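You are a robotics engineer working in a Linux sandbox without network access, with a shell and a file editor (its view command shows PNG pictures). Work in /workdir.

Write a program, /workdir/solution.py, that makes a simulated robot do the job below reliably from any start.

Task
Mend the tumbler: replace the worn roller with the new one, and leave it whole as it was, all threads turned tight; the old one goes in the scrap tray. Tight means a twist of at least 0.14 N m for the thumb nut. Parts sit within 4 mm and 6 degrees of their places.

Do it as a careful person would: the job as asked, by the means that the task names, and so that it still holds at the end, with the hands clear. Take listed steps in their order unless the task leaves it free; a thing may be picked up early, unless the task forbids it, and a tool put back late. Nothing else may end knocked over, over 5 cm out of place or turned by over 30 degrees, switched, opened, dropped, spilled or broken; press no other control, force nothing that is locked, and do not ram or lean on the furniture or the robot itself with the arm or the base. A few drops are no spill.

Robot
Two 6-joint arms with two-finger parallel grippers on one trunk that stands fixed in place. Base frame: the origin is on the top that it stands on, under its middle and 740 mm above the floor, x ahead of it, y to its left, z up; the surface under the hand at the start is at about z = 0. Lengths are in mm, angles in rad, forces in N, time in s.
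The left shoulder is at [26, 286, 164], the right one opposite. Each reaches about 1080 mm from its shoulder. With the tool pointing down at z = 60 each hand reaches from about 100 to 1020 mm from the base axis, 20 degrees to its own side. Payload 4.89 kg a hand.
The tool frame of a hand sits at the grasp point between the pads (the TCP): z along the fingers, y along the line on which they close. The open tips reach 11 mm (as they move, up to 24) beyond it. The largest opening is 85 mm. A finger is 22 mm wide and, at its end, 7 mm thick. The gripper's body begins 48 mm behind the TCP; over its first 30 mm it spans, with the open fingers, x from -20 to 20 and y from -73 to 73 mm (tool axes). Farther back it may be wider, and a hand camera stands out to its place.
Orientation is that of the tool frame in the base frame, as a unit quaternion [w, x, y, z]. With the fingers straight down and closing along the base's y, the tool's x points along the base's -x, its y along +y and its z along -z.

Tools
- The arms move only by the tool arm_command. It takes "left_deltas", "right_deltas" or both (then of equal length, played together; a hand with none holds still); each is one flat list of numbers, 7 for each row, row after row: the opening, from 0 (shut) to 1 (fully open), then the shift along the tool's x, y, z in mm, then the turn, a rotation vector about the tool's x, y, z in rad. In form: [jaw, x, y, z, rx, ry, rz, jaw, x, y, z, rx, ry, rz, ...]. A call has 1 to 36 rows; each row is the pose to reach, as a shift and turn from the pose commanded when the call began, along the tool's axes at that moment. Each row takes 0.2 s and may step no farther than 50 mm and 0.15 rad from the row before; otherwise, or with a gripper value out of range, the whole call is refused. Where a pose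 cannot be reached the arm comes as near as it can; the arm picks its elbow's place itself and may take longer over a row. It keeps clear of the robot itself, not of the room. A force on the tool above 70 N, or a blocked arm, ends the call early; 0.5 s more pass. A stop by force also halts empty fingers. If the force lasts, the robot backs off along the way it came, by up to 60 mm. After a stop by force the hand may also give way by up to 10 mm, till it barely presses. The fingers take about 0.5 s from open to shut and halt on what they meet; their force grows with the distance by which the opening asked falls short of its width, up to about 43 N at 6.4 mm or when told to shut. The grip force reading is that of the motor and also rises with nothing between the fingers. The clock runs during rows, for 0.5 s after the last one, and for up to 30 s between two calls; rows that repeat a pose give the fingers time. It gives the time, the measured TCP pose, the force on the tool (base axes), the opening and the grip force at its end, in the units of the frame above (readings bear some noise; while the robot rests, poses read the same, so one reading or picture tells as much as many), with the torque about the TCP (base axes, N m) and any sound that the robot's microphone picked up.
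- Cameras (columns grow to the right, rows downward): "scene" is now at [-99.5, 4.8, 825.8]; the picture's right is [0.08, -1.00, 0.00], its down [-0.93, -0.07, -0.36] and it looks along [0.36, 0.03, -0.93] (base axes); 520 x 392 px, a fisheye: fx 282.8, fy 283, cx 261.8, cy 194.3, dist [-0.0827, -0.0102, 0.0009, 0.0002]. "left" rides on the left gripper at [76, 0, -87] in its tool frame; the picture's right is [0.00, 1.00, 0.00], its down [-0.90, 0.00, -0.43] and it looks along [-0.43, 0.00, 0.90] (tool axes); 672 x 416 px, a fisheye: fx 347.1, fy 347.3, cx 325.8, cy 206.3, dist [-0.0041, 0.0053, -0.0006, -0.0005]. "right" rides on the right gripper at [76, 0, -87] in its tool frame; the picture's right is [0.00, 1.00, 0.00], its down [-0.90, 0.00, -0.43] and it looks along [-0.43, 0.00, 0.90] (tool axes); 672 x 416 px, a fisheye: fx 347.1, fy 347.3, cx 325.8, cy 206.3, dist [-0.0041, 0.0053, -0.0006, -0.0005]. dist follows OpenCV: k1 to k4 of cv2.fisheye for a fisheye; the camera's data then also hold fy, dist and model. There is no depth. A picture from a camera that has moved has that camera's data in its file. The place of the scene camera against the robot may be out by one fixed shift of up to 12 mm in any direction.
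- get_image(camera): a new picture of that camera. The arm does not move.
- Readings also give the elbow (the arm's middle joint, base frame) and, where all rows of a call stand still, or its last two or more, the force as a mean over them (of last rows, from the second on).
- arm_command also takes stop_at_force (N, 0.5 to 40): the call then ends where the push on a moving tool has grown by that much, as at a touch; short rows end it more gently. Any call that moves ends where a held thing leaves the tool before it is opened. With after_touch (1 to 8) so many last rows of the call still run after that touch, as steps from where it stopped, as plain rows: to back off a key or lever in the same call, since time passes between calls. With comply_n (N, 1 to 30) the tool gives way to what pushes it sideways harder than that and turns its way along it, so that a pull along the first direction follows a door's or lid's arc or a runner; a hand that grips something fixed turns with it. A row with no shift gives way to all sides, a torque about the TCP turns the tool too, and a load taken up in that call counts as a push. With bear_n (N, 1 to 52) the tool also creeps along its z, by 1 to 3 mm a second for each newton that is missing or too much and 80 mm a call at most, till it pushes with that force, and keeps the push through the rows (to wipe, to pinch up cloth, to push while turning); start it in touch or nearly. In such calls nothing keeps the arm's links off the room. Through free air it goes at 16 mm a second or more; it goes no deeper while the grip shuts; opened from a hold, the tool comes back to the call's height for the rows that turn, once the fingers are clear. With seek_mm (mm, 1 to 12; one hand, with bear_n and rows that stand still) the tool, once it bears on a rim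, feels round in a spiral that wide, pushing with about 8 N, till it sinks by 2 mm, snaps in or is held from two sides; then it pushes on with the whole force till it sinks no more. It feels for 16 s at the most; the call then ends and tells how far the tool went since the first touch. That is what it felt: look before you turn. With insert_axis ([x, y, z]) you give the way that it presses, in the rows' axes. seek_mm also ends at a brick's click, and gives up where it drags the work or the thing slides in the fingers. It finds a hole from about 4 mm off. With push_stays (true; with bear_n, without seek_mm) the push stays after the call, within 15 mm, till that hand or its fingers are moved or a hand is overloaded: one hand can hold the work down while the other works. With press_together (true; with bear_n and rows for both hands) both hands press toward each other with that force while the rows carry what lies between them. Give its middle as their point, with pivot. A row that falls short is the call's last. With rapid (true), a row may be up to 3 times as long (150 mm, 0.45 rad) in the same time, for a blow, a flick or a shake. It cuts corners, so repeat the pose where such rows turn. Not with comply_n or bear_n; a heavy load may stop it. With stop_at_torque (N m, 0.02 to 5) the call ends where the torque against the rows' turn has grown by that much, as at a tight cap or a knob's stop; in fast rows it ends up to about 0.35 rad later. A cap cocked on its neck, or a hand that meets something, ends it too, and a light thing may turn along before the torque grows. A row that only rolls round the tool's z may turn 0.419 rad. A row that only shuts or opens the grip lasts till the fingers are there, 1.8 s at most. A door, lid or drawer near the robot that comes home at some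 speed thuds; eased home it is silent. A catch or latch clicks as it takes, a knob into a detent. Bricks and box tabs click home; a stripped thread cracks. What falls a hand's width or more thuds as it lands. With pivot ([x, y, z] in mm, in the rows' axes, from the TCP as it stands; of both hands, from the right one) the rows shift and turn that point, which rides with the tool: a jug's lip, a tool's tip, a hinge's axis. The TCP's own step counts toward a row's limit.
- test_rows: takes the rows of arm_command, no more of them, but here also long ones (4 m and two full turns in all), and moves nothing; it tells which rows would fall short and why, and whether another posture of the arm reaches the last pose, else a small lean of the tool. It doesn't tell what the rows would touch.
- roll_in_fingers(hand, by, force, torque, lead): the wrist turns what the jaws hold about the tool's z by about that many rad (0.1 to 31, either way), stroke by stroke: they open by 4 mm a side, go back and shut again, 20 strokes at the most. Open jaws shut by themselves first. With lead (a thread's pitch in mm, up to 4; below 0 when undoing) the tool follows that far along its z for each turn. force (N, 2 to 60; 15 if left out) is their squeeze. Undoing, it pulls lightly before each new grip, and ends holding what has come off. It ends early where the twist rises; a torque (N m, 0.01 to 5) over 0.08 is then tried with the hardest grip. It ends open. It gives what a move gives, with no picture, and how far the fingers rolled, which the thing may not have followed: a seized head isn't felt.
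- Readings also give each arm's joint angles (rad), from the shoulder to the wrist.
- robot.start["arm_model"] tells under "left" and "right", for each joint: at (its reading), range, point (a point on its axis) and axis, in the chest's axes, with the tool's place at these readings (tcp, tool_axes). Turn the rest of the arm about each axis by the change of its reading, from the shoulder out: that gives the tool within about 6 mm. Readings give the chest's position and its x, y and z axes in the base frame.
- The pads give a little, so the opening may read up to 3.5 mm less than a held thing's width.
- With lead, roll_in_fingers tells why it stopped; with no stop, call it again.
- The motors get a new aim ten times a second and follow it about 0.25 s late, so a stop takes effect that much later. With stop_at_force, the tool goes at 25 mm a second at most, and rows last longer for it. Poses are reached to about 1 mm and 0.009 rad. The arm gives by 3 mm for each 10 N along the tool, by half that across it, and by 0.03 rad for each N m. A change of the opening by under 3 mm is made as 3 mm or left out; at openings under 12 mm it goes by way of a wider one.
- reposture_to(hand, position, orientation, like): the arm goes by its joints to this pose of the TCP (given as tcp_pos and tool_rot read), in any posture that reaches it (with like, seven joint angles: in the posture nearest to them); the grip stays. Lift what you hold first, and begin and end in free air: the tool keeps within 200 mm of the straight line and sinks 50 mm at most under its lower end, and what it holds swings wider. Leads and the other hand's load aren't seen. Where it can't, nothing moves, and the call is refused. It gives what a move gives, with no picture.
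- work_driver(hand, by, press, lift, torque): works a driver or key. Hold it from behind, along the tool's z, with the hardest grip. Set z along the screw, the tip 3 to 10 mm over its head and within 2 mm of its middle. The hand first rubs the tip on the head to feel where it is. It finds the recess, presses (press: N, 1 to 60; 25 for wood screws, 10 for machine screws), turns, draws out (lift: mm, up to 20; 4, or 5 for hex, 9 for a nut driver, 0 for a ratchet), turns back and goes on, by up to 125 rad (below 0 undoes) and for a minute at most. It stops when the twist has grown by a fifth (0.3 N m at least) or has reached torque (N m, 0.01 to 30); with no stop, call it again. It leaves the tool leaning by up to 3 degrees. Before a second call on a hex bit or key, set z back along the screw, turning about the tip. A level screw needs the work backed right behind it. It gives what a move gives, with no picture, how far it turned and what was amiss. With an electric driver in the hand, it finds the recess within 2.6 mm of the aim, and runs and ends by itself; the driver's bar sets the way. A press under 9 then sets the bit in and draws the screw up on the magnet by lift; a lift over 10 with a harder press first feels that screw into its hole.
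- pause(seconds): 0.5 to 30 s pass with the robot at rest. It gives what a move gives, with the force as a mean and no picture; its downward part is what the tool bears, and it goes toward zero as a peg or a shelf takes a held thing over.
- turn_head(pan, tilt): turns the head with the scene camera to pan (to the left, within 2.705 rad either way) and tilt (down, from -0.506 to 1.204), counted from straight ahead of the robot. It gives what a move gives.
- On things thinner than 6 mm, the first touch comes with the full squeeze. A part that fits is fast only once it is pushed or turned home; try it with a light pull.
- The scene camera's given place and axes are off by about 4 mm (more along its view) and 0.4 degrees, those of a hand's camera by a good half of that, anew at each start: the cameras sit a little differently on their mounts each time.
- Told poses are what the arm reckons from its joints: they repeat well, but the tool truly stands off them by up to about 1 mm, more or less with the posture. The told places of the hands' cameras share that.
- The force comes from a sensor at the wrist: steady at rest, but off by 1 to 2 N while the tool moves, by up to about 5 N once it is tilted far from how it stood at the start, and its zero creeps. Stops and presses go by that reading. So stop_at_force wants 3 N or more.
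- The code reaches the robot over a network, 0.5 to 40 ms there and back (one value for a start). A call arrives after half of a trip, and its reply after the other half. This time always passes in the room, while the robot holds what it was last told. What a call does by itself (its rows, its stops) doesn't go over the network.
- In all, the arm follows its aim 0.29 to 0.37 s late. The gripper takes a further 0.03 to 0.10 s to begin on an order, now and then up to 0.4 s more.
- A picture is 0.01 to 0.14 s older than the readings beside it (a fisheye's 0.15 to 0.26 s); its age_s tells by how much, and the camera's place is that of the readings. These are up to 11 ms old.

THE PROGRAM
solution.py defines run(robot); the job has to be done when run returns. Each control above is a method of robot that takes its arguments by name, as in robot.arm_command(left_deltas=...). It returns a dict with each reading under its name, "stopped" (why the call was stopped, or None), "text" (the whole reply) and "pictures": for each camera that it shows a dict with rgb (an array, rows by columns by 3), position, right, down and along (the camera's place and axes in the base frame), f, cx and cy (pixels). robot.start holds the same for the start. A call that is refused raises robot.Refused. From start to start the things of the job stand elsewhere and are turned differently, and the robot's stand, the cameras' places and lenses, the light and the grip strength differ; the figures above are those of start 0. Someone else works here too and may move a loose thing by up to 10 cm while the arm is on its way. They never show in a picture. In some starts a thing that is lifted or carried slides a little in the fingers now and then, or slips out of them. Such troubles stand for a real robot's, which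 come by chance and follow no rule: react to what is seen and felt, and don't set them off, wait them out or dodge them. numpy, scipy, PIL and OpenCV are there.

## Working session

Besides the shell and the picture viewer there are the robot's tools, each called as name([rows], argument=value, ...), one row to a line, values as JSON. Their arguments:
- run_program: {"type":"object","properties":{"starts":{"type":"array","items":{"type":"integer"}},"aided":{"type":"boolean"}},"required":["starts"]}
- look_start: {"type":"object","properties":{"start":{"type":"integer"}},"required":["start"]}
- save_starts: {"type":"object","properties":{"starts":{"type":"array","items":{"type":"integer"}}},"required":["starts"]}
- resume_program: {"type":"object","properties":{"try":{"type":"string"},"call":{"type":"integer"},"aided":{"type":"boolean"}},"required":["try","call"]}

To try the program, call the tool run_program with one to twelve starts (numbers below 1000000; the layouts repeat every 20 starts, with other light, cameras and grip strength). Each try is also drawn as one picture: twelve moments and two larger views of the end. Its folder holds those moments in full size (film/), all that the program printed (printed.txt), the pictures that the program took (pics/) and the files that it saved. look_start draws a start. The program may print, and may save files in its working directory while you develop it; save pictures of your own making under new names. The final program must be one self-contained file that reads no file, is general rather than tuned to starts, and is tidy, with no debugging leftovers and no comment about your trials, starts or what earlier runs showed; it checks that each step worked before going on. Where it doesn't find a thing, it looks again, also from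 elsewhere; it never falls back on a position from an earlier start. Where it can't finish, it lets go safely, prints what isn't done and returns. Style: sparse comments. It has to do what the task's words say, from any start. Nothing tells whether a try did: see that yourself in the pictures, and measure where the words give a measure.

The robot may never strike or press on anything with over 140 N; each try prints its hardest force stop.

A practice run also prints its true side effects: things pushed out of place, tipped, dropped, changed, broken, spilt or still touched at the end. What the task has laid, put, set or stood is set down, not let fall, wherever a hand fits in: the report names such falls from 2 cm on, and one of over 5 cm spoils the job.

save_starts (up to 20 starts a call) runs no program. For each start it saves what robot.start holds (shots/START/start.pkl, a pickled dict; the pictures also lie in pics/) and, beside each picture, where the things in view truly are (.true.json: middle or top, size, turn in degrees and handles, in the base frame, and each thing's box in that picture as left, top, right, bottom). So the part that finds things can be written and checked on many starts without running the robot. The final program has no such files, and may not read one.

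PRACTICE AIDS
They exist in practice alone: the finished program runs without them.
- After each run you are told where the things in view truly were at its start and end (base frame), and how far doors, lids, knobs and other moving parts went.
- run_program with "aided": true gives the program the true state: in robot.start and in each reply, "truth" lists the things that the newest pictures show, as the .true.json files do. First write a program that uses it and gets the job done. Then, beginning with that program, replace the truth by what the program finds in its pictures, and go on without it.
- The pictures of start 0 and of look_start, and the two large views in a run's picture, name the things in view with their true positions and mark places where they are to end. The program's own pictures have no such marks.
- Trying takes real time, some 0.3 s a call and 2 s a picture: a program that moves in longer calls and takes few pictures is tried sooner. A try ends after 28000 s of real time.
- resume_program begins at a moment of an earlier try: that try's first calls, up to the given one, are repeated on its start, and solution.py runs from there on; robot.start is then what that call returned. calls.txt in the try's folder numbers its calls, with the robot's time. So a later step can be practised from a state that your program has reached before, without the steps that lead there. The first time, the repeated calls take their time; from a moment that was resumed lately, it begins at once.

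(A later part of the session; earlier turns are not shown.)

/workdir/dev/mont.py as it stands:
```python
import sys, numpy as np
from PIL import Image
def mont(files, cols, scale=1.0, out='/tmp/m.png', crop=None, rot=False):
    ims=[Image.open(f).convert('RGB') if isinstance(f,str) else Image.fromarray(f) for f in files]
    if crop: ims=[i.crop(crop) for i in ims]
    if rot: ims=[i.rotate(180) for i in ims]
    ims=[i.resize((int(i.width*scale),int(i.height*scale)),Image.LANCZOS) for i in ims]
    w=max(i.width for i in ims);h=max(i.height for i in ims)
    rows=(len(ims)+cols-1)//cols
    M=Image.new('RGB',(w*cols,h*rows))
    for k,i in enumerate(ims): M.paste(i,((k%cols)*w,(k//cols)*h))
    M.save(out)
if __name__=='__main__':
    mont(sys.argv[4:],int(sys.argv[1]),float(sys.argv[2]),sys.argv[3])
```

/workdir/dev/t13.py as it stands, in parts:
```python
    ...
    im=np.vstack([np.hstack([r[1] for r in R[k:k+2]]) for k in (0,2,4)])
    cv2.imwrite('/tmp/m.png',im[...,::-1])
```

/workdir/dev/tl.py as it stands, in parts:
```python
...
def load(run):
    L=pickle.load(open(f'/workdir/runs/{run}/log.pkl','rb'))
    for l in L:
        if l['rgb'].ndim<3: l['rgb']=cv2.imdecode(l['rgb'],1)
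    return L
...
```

```bash
cd /workdir/runs; grep -n "" 015_start9/out.txt | sed -n '/== install thumb nut/,$p' | grep -v "sight" | cut -c1-175 | head -70
```

```text
114:719 == install thumb nut
116:   729 r [ 352.5 -227.5   49.8] f [-0.6  0.1 -0.2] gap 32.0 | row 22 (right): the force on the tool change 
117:install thumb nut: the fingers met something
118:729 == install thumb nut
120:  #42 around thumb nut right [0.7, 0.67] yaw 0.82 [ 0.  0.  0. 12.] err [ 0.1  0.7 -0.5] 0 tilt 90/90
121:  took [ 0.2  0.  20.3] gap 11.9
122:748 == remove thumb nut
124:   768 r [ 387.2 -232.4   34.8] f [ 0.  -0.3  0.7] gap 11.9 | row 11 (right): the force on the tool change 
125:  release at [ 387.1 -232.6   14.5]
127:772 == install thumb nut
131:  #48 around thumb nut right [0.63, 0.58] yaw -1.57 [ 0.   3.1  0.  12. ] err [ 0.1 -1.3 -0.5] 0 tilt 90/90
132:  took [ 0.1  0.  20.3] gap 11.9
133:795 == remove thumb nut
135:   817 r [ 384.9 -231.9   34.6] f [-0.1 -0.2  0.2] gap 11.9 | row 12 (right): the force on the tool change 
136:  release at [ 384.9 -232.    14.3]
138:820 == install thumb nut
140:  #52 around thumb nut right [0.64] yaw -1.64 [ 0.  0.  0. 12.] err [-0.6 -0.9 -2.8] 0 tilt 95/90
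141:  took [-0.3  0.  19.8] gap 11.9
142:839 == remove thumb nut
144:   860 r [ 387.6 -231.7   32. ] f [0.  0.3 0.8] gap 11.9 | row 14 (right): the force on the tool change 
145:  release at [ 387.5 -231.4   12.2]
147:864 == install thumb nut
156:install thumb nut: it does not keep still
157:887 == install thumb nut
165:install thumb nut: it does not keep still
166:907 == install thumb nut
175:install thumb nut: it does not keep still
176:929 == install thumb nut
184:install thumb nut: it does not keep still
185:949 == install thumb nut
189:   963 r [ 353.6 -311.5   78.6] f [-0.1  0.3  1.3] gap 31.7 | row 15 (right): the force on the tool change 
190:install thumb nut: the fingers met something
191:963 == install thumb nut
193:   972 r [ 355.  -307.7   82.1] f [-0.4  0.   0.1] gap 31.7 | row 14 (right): the force on the tool change 
194:install thumb nut: the fingers met something
195:972 == install thumb nut
197:   981 r [ 353.8 -311.5   78.5] f [0.  0.2 1.9] gap 31.7 | row 16 (right): the force on the tool change 
198:install thumb nut: the fingers met something
199:981 == install thumb nut
202:  #92 around thumb nut right [0.67, 0.68] yaw -1.56 [ 0.   3.1  0.  12. ] err [ 0.1  0.3 -0.5] 0 tilt 90/90
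203:  took [ 0.5  0.  20. ] gap 11.9
204:1003 == remove thumb nut
206:   1025 r [ 387.2 -231.5   34.6] f [-0.1  0.3  1. ] gap 11.9 | row 11 (right): the force on the tool change 
207:  release at [ 387.3 -232.1   14.6]
209:1029 == install thumb nut
213:  #98 around thumb nut right [0.59] yaw -1.61 [ 0.  0.  0. 12.] err [-0.1 -1.2 -0.6] 0 tilt 92/90
214:  took [-0.1  0.  19.1] gap 11.9
215:1051 == remove thumb nut
217:   1071 r [ 392.8 -232.6   33.5] f [-0.2  0.3  1.2] gap 11.9 | row 11 (right): the force on the tool change 
218:  release at [ 392.7 -232.6   14.4]
220:1075 == install thumb nut
224:  #104 around thumb nut right [0.68, 0.66] yaw 1.56 [ 0.  0.  0. 12.] err [-0.6  2.  -0.5] 0 tilt 90/90
225:  took [ 0.7 -0.  19.9] gap 11.9
226:1099 == remove thumb nut
228:   1118 r [ 387.6 -231.8   34.3] f [0.2 0.2 1.4] gap 11.9 | row 12 (right): the force on the tool change 
229:  release at [ 387.6 -232.5   14.4]
233:1131 == install thumb nut
235:   1145 r [ 386.8 -225.2   37.9] f [ 0.2 -0.1  1. ] gap 22.3 | row 4 (right): the force on the tool changed 
236:  #110 around thumb nut right [0.66, 0.66] yaw 1.55 [ 0.  0.  0. 12.] err [ 0.6  1.2 -0.5] 0 tilt 90/90
237:  took [-0.3 -0.  24.5] gap 11.9
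238:1149 == remove thumb nut
240:   1168 r [ 421.7 -240.    38.6] f [0.3 0.3 1.6] gap 11.9 | row 12 (right): the force on the tool change 
241:  release at [ 422.1 -240.    14.1]
243:1172 == install thumb nut
245:  #114 around thumb nut right [0.53, 0.48] yaw -1.54 [ 0.  -1.6 -0.5 20.9] err [-0.  -1.7 -0.5] 0 tilt 90/90
246:  took [ 0.2 -0.  19.8] gap 21.6
247:1191 == remove thumb nut
249:   1209 r [ 434.9 -249.3   36.3] f [-0.4 -0.2  1.6] gap 21.6 |  ['the right wrist leant on something, up to 16 N']
250:   1211 r [ 436.8 -249.4   28.7] f [0.4 0.6 1.4] gap 21.6 | row 10 (right): the force on the tool change ['the right wrist leant on something, up to 10 N']
251:  release at [ 422.4 -249.4   15.1]
```

```bash
cd /workdir/runs; grep -n "" 015_start9/out.txt | sed -n '245,275p' | cut -c1-175; cd ../dev; cat > v3.py <<'E'
from tl import *
import sys
ims=[]
for a in sys.argv[1:]:
    run,idx=a.split(':'); L=load('015_start'+run if len(run)<3 else run)
    for i in idx.split(','):
        im=L[int(i)]['rgb'].copy(); cv2.putText(im,f'{run} #{i}',(5,25),0,.8,(255,0,0),2); ims.append(im)
if len(ims)%2: ims.append(0*ims[0])
im=np.vstack([np.hstack(ims[k:k+2]) for k in range(0,len(ims),2)])
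cv2.imwrite('/tmp/m.png',im[...,::-1])
E
python v3.py 0:46,53 9:114,116 14:21 1:23
```

```text
245:  #114 around thumb nut right [0.53, 0.48] yaw -1.54 [ 0.  -1.6 -0.5 20.9] err [-0.  -1.7 -0.5] 0 tilt 90/90
246:  took [ 0.2 -0.  19.8] gap 21.6
247:1191 == remove thumb nut
248:  1199 #115 sight parts tray True q [0.64] [ 354.6 -295.8   -0.5] err [ 2.6  0.2 -0.5] -0 tilt 0/0
249:   1209 r [ 434.9 -249.3   36.3] f [-0.4 -0.2  1.6] gap 21.6 |  ['the right wrist leant on something, up to 16 N']
250:   1211 r [ 436.8 -249.4   28.7] f [0.4 0.6 1.4] gap 21.6 | row 10 (right): the force on the tool change ['the right wrist leant on something, up to 10 N']
251:  release at [ 422.4 -249.4   15.1]
252:   1212 r [ 436.5 -249.4   28.7] f [-0.3  0.2  1.6] gap 32.4 |  ['the right wrist leant on something, up to 7 N']
253:   1215 r [ 436.1 -249.3  141.8] f [-0.2  0.2  1.4] gap 32.4 |  ['the right wrist leant on something, up to 5 N']
254:  1215 #116 sight thumb nut True q [0.34, 0.32, '..', 20, 0.67] [ 346.5 -318.5   14.5] err [-77.5 -70.5   4.5] 0 tilt 90/0
255:  1219 #117 sight thumb nut True q [0.81, 0.79, '..', 14, 0.81] [ 423.3 -248.7   10. ] err [-0.7 -0.7 -0. ] 0 tilt 0/0
256:1219 == install thumb nut
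257:  1222 #118 sight thumb nut True q [0.74, 0.72] [ 423.6 -248.5   10. ] err [-0.4 -0.5 -0. ] 0 tilt 0/0
258:  #119 around thumb nut right [0.7, 0.65] yaw 0.52 [ 0.   3.7  0.  20.9] err [-0.1 -0.3  0. ] 0 tilt 0/0
259:  took [ 0.1  0.  19.8] gap 22.0
260:  1239 #120 sight tumbler True q [0.61] [216.6  -8.9  -0.2] err [ 0.6  0.1 -0.2] 0 tilt 0/0
261:  hold thumb nut [0.67] [ 0.6 -0.  19.3] pitch 1.3 err [ 0.3 -0.   0.1] 0 tilt 1/0
262:   1245 r [218.  -70.9 123. ] f [ 0.1 -0.3  1.6] gap 21.6 | row 11 (right): the force on the tool change 
263:  bear  [ 0.1 -0.1 -0.  -0.2 -0. ]
264:  release at [ 61.9   0.1 103.8]
265:  1251 #121 sight tumbler True q [0.63] [216.7  -9.   -0.2] err [ 0.7  0.  -0.2] 0 tilt 0/0
266:  1251 #121 sight thumb nut True q [0.67] [ 61.9   0.  103.5] err [-0.2  0.2  0.3] 0 tilt 0/0
267:1251 == tighten thumb nut
268:  1253 #122 sight tumbler True q [0.63] [216.7  -9.1  -0.1] err [ 0.7 -0.1 -0.1] 0 tilt 0/0
269:  1253 #122 sight thumb nut True q [0.7] [ 61.8   0.1 103.4] err [-0.1  0.1  0.3] 0 tilt 1/0
270:  #122 around thumb nut right [] yaw 0.00 [ 0.   1.6  0.  21. ] err [-0.1  0.1  0.3] 0 tilt 1/0
271:   1322 r [215.9 -71.5 118.8] f [-0.3 -0.4  1.4] gap 32.4 |  ['fingers rolled: 17.628', 'strokes: 7']
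272:   1384 r [215.8 -71.2 116.9] f [-0.1 -0.2  0.8] gap 32.4 |  ['fingers rolled: 15.708', 'strokes: 6']
273:   1419 r [215.3 -71.3 116. ] f [ 0.  -0.5  0.8] gap 32.4 | the twist at the wrist rose to the torque asked for ['fingers rolled: 4.416', 'strokes: 4']
274:  1420 #123 sight tumbler True q [0.59] [215.8  -9.9   0.2] err [0.8 0.1 0.2] -0 tilt 0/0
275:  1420 #123 sight thumb nut True q [0.67] [62.  -0.  97.7] err [0.3 0.1 0.9] 0 tilt 0/0
```

View /tmp/m.png

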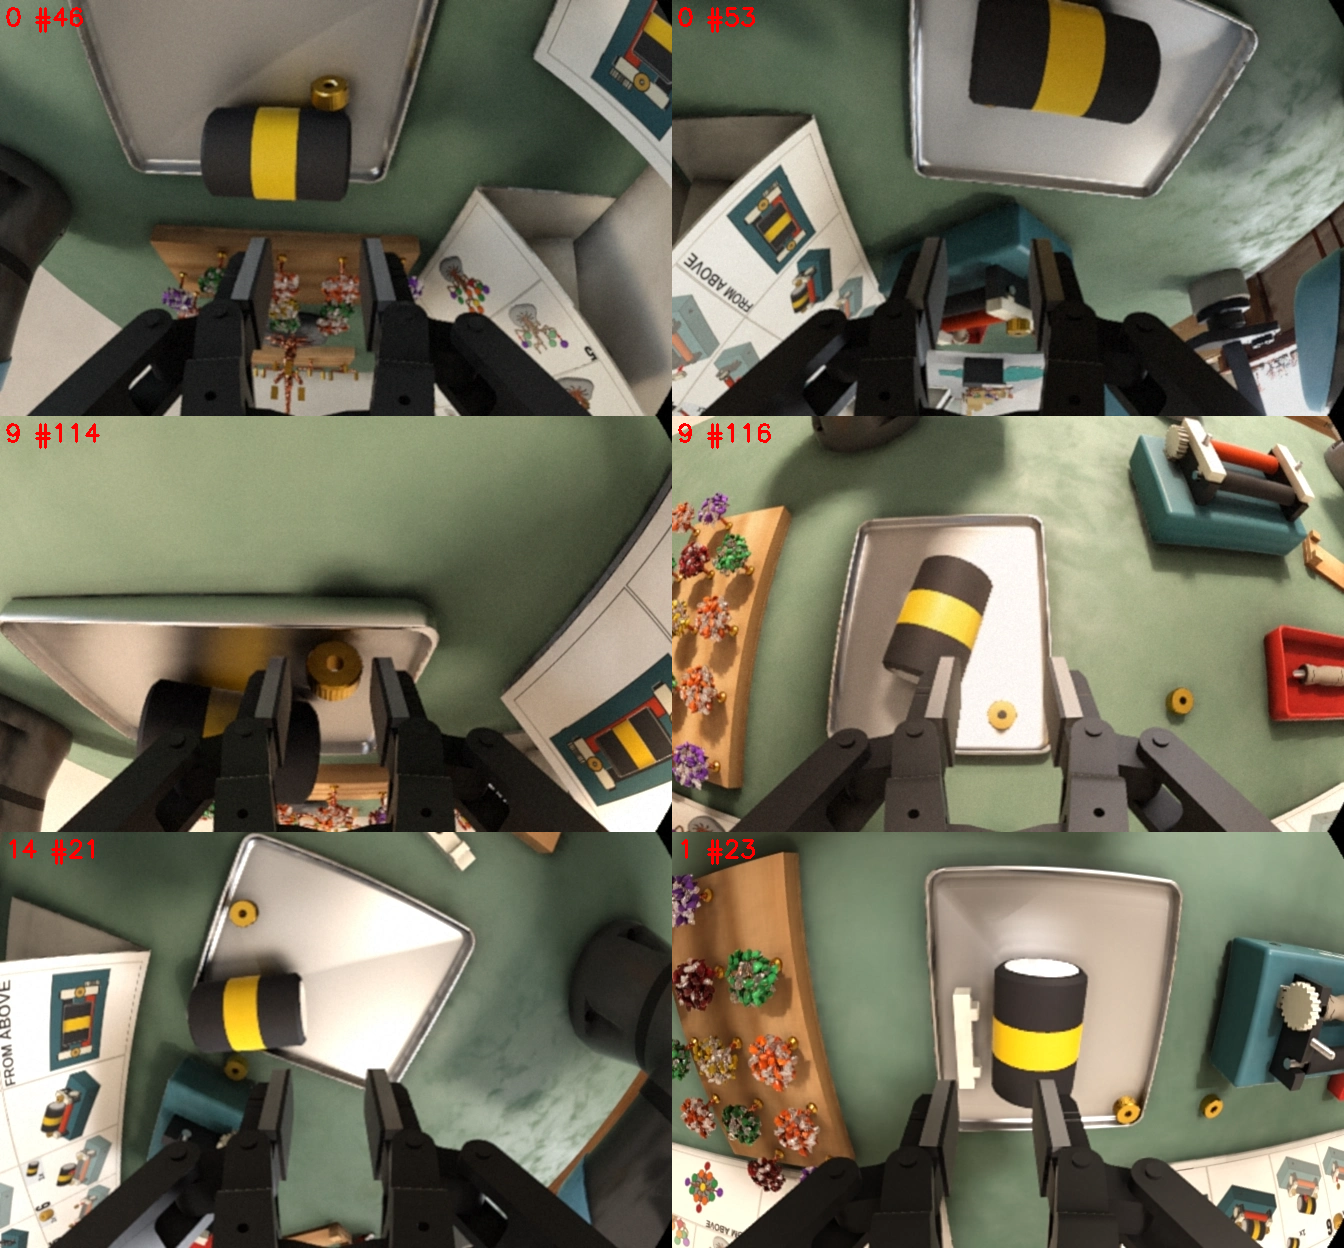

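```bash
cd /workdir/runs; grep -n "" 015_start14/out.txt | sed -n '/INJECTED drop keeper/,$p' | grep -v "== install keeper\|met something" | cut -c1-165 | awk 'NR<8 || NR>22' | head -52; echo; grep -n "" 015_start8/out.txt | sed -n '/INJECTED drop keeper/,$p' | head -34 | cut -c1-150; echo; grep -n "" 015_start1/out.txt | sed -n '/== install keeper/,$p' | grep -v "== install keeper\|met something\|sight" | cut -c1-150 | head -24
```

```text
52:INJECTED drop keeper [ 334.4 -276.2  176.3   -0.     0. ]
53:remove keeper: injected drop
54:512 == locate keeper
55:  512 #19 sight keeper True q [0.59, 0.58, '..', 22, 0.65] [ 318.6 -438.2    8. ] err [-1.4  0.8  0. ] 0 tilt 180/180
56:  520 #20 sight keeper True q [0.6, 0.58, '..', 22, 0.66] [ 318.8 -438.6    8. ] err [-1.2  0.4  0. ] 0 tilt 180/180
57:  530 #21 sight keeper False q [0.43, 0.43, '..', 18, 0.71] [ 318.8 -438.6    8. ] err [-1.2  0.4  0. ] 0 tilt 180/180
58:530 == remove keeper
74:590 == locate worn roller
75:  590 #26 sight worn roller True q [0.24, 0.32, '..', 8, 0.33] [440.3 -35.7  96.7] err [153.5 -68.7  84.7] -132 tilt 0/90
76:  595 #27 sight worn roller True q [0.59, 0.12, '..', 10, 0.59] [283.5  48.1  12. ] err [-0.7 -0.6  0. ] 0 tilt 1/45
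77:595 == remove worn roller
78:  600 #28 sight worn roller True q [0.52] [284.4  49.1   9.8] err [ 0.2  0.4 -1.9] 0 tilt 4/45
79:  #29 around worn roller left [0.43] yaw 0.57 [ 0.   3.1  0.  20. ] err [-0.2  0.4  0.7] 0 tilt 3/45
80:  took [ 0.4  0.  14.8] gap 19.6
81:  618 #30 sight scrap tray True q [0.6] [376.6 183.7   0.1] err [ 0.6 -8.3  0.1] 0 tilt 0/0
82:   627 l [375.6 183.8  35.4] f [-0.6 -0.8 -1. ] gap 19.6 | row 11 (left): the force on the tool changed 
83:  release at [375.6 183.5  20.6]
84:  631 #31 sight worn roller True q [0.63] [375.6 182.6  16.3] err [-0.7  0.5  0.5] 0 tilt 3/45
85:631 == install new roller
86:  635 #32 sight new roller True q [0.61] [155.1  81.4  12.9] err [-0.5  1.4  0.8] -0 tilt 0/2
87:  #33 around new roller left [0.49] yaw 1.50 [ 0.  0.  0. 20.] err [-0.3  0.7  0.2] 0 tilt 1/2
88:  took [ 0.3  0.  14.9] gap 19.6
89:  652 #34 sight tumbler True q [0.59] [398.6 -69.4   0.3] err [0.2 0.6 0.3] 0 tilt 0/0
90:  hold new roller [0.62] [ 0.4 -0.1 14.9] pitch 0.1 err [-0.1 -0.8  0.3] 1 tilt 1/1
91:   660 l [376.7 -68.4  87.4] f [-0.7 -0.5  1.3] gap 19.6 | row 17 (left): the force on the tool changed 
92:  bear  [ 0.  -0.6  1.4  0.1  0.6]
93:  release at [  0.3 -21.9  71.9]
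94:  666 #35 sight tumbler True q [0.56] [398.6 -69.3  -0.1] err [ 0.2  0.7 -0.1] 0 tilt 0/0
95:  666 #35 sight new roller True q [0.56] [  0.  -22.1  70.5] err [ 0.1 -0.4  0.3] 0 tilt 1/0
97:  672 #36 sight keeper True q [0.53, 0.52, '..', 17, 0.53] [ 319.3 -437.1    8. ] err [-0.7  1.9  0. ] 0 tilt 180/180
98:   681 r [ 317.1 -444.6   64.5] f [-0.2 -0.2  0. ] gap 83.6 | row 18 (right): the force on the tool change 
101:   684 r [ 317.2 -443.6  142.2] f [-0.4 -0.7  0. ] gap 83.6 |  ["right hand out of reach, approached as far as the arm can: row 2 (row 2: the arm would meet the 
102:install keeper: the arm fell short
104:   685 r [ 317.2 -443.6  142. ] f [-0.6 -1.   0.1] gap 83.6 |  ["right hand out of reach, approached as far as the arm can: row 2 (row 2: the arm would meet the 
105:install keeper: the arm fell short
107:  687 #37 sight keeper True q [0.66] [ 319.9 -436.9    6.8] err [-0.1  2.1 -1.2] 1 tilt 161/180
108:   697 r [ 320.3 -438.2   25.8] f [-0.6 -0.8  0.1] gap 83.6 | row 4 (right): the force on the tool changed 
109:  #38 around keeper right [0.45, 0.46] yaw 1.20 [ 0.   1.6  0.  72.3] err [-0.6  1.6  0.1] -0 tilt 180/180
110:install keeper: the fingers did not close on it
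111:700 == locate keeper
112:  704 #39 sight keeper True q [0.46, 0.43, '..', 14, 0.6] [ 321.8 -435.6    8. ] err [0.8 3.4 0. ] -0 tilt 90/180
113:  711 #40 sight keeper True q [0.84, 0.81, '..', 14, 0.87] [ 320.8 -439.3    8. ] err [-0.2 -0.3  0. ] 0 tilt 180/180
115:   718 r [ 318.1 -443.5  154.5] f [-0.4 -0.5  0.5] gap 83.6 |  ["right hand out of reach, approached as far as the arm can: row 7 (row 7: the arm would meet the 
116:install keeper: the arm fell short
118:  720 #41 sight keeper True q [0.91, 0.9] [ 320.8 -439.2    8. ] err [-0.2 -0.2  0. ] -0 tilt 180/180
119:   728 r [ 321.2 -439.3   46.3] f [ 0.1 -0.2  1.4] gap 27.6 | row 21 (right): the force on the tool change 
122:  733 #42 sight keeper True q [0.55, 0.53, '..', 18, 0.55] [ 320.5 -438.1    8. ] err [-0.5  0.9  0. ] 0 tilt 180/180
123:   742 r [ 317.6 -444.2   59.7] f [-0.3 -0.8  0.1] gap 83.6 | row 19 (right): the force on the tool change 
126:  746 #43 sight keeper True q [0.51, 0.51, '..', 16, 0.73] [ 320.7 -438.1    7.8] err [-0.3  0.9 -0.2] -0 tilt 161/180
127:   757 r [ 320.2 -439.6   26.8] f [-0.4 -0.4  0. ] gap 83.6 | row 4 (right): the force on the tool changed 
128:  #44 around keeper right [0.4] yaw 1.20 [ 0.   1.6  0.  72.3] err [-0.7  0.  -0.3] -0 tilt 166/180
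129:   760 r [ 320.4 -439.5   39.4] f [ 0.5 -1.6  4.5] gap 0.0 | row 1 (right): the force on the tool passed  ['stops so far: 1, the hardest at 70 N']

64:INJECTED drop keeper [343.5  53.7 148.9   0.1   0. ]
65:   580 r [315.1  16.4 149.3] f [-0.5  0.5 -0.2] gap 27.6 |  ['heard: thud']
66:remove keeper: injected drop
67:580 == locate keeper
68:  586 #24 sight keeper False q [0.22, 0.21, '..', 36, 0.34] [314.9  16.4 125. ] err [-75.1 -26.6 105. ] -85 tilt 0/90
69:  596 #25 sight keeper False q [0.13, 0.11, '..', 23, 0.26] [314.9  16.4 125. ] err [-75.1 -26.6 105. ] -85 tilt 0/90
70:  606 #26 sight keeper False q [0.19, 0.17, '..', 21, 0.44] [314.9  16.4 125. ] err [-75.1 -26.6 105. ] -85 tilt 0/90
71:  615 #27 sight keeper False q [0.25, 0.23, '..', 33, 0.35] [314.9  16.4 125. ] err [-75.1 -26.6 105. ] -85 tilt 0/90
72:  625 #28 sight keeper False q [0.19, 0.26, '..', 19, 0.3] [314.9  16.4 125. ] err [-75.1 -26.6 105. ] -85 tilt 0/90
73:  635 #29 sight keeper False q [0.26, 0.25, '..', 26, 0.27] [314.9  16.4 125. ] err [-75.1 -26.6 105. ] -85 tilt 0/90
74:  644 #30 sight keeper False q [0.05, 0.04, '..', 20, 0.31] [314.9  16.4 125. ] err [-75.1 -26.6 105. ] -85 tilt 0/90
75:  654 #31 sight keeper False q [0.34, 0.3, '..', 32, 0.34] [314.9  16.4 125. ] err [-75.1 -26.6 105. ] -85 tilt 0/90
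76:  664 #32 sight keeper False q [0.06, 0.05, '..', 22, 0.29] [314.9  16.4 125. ] err [-75.1 -26.6 105. ] -85 tilt 0/90
77:  673 #33 sight keeper False q [0.21, 0.18, '..', 21, 0.24] [314.9  16.4 125. ] err [-75.1 -26.6 105. ] -85 tilt 0/90
78:  683 #34 sight keeper False q [0.1, 0.11] [314.9  16.4 125. ] err [-75.1 -26.6 105. ] -85 tilt 0/90
79:  690 #35 sight keeper False q [0.13, 0.13, '..', 15, 0.17] [314.9  16.4 125. ] err [-75.1 -26.6 105. ] -85 tilt 0/90
80:  699 #36 sight keeper True q [0.24, 0.49, '..', 35, 0.49] [ 343.5 -240.2   12. ] err [39.5 -0.2  0. ] 1 tilt 0/0
81:  709 #37 sight keeper False q [0.25, 0.25, '..', 29, 0.38] [ 343.5 -240.2   12. ] err [39.5 -0.2  0. ] 1 tilt 0/0
82:  720 #38 sight keeper False q [] [ 343.5 -240.2   12. ] err [39.5 -0.2  0. ] 1 tilt 0/0
83:720 == remove worn roller
84:  727 #39 sight tumbler True q [0.56] [415.  -56.3   0.5] err [-0.2 -0.2  0.5] 0 tilt 0/0
85:  727 #39 sight worn roller True q [0.49] [  2.2 -22.   68.5] err [ 0.4 -2.  -1. ] 0 tilt 0/0
86:  #39 around worn roller left [] yaw -1.41 [ 0.  0.  0. 20.] err [ 0.4 -2.  -1. ] 0 tilt 0/0
87:  took [-0.5 -0.  15.1] gap 19.6
88:  742 #40 sight scrap tray True q [0.71] [400.5 166.1   0.2] err [-0.5  0.1  0.2] 0 tilt 0/0
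89:   753 l [399.7 165.9  32.1] f [0.5 0.4 0.6] gap 19.6 | row 15 (left): the force on the tool changed 
90:  release at [399.8 166.5  17. ]
91:  756 #41 sight worn roller True q [0.57] [399.5 164.5  14.9] err [-0.5  0.5 -0.8] 0 tilt 3/2
92:756 == install new roller
93:  760 #42 sight new roller True q [0.64] [224.4 228.1  11.9] err [-0.9 -0.8  0.1] 1 tilt 2/2
94:  #43 around new roller left [0.62] yaw -1.44 [ 0.  0.  0. 20.] err [-0.4 -0.8  0.7] 1 tilt 1/2
95:  took [-0.  -0.  15.4] gap 19.6
96:  778 #44 sight tumbler True q [0.61] [414.8 -56.1   0.6] err [-0.4 -0.   0.6] 0 tilt 0/0
97:  hold new roller [0.53] [ 0.4 -0.1 16.9] pitch 0.6 err [-0.5 -0.7 -0.6] -0 tilt 0/1

119:install keeper: it does not keep still
131:install keeper: it does not keep still
143:install keeper: it does not keep still
155:install keeper: it does not keep still
167:install keeper: it does not keep still
179:install keeper: it does not keep still
191:install keeper: it does not keep still
203:install keeper: it does not keep still
215:install keeper: it does not keep still
227:install keeper: it does not keep still
239:install keeper: it does not keep still
246:   1116 r [ 369.8 -362.3   34.5] f [-0.8 -0.1  0.9] gap 83.1 | row 24 (right): the force on the tool change 
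249:Stopped: too many tries have failed. Not done: install keeper, install keeper, install thumb nut, tighten thumb nut, install thumb nut, tighten th
```

```bash
cd /workdir/dev; python v3.py 14:20,36 8:25,27
```

```text
(no output)
```

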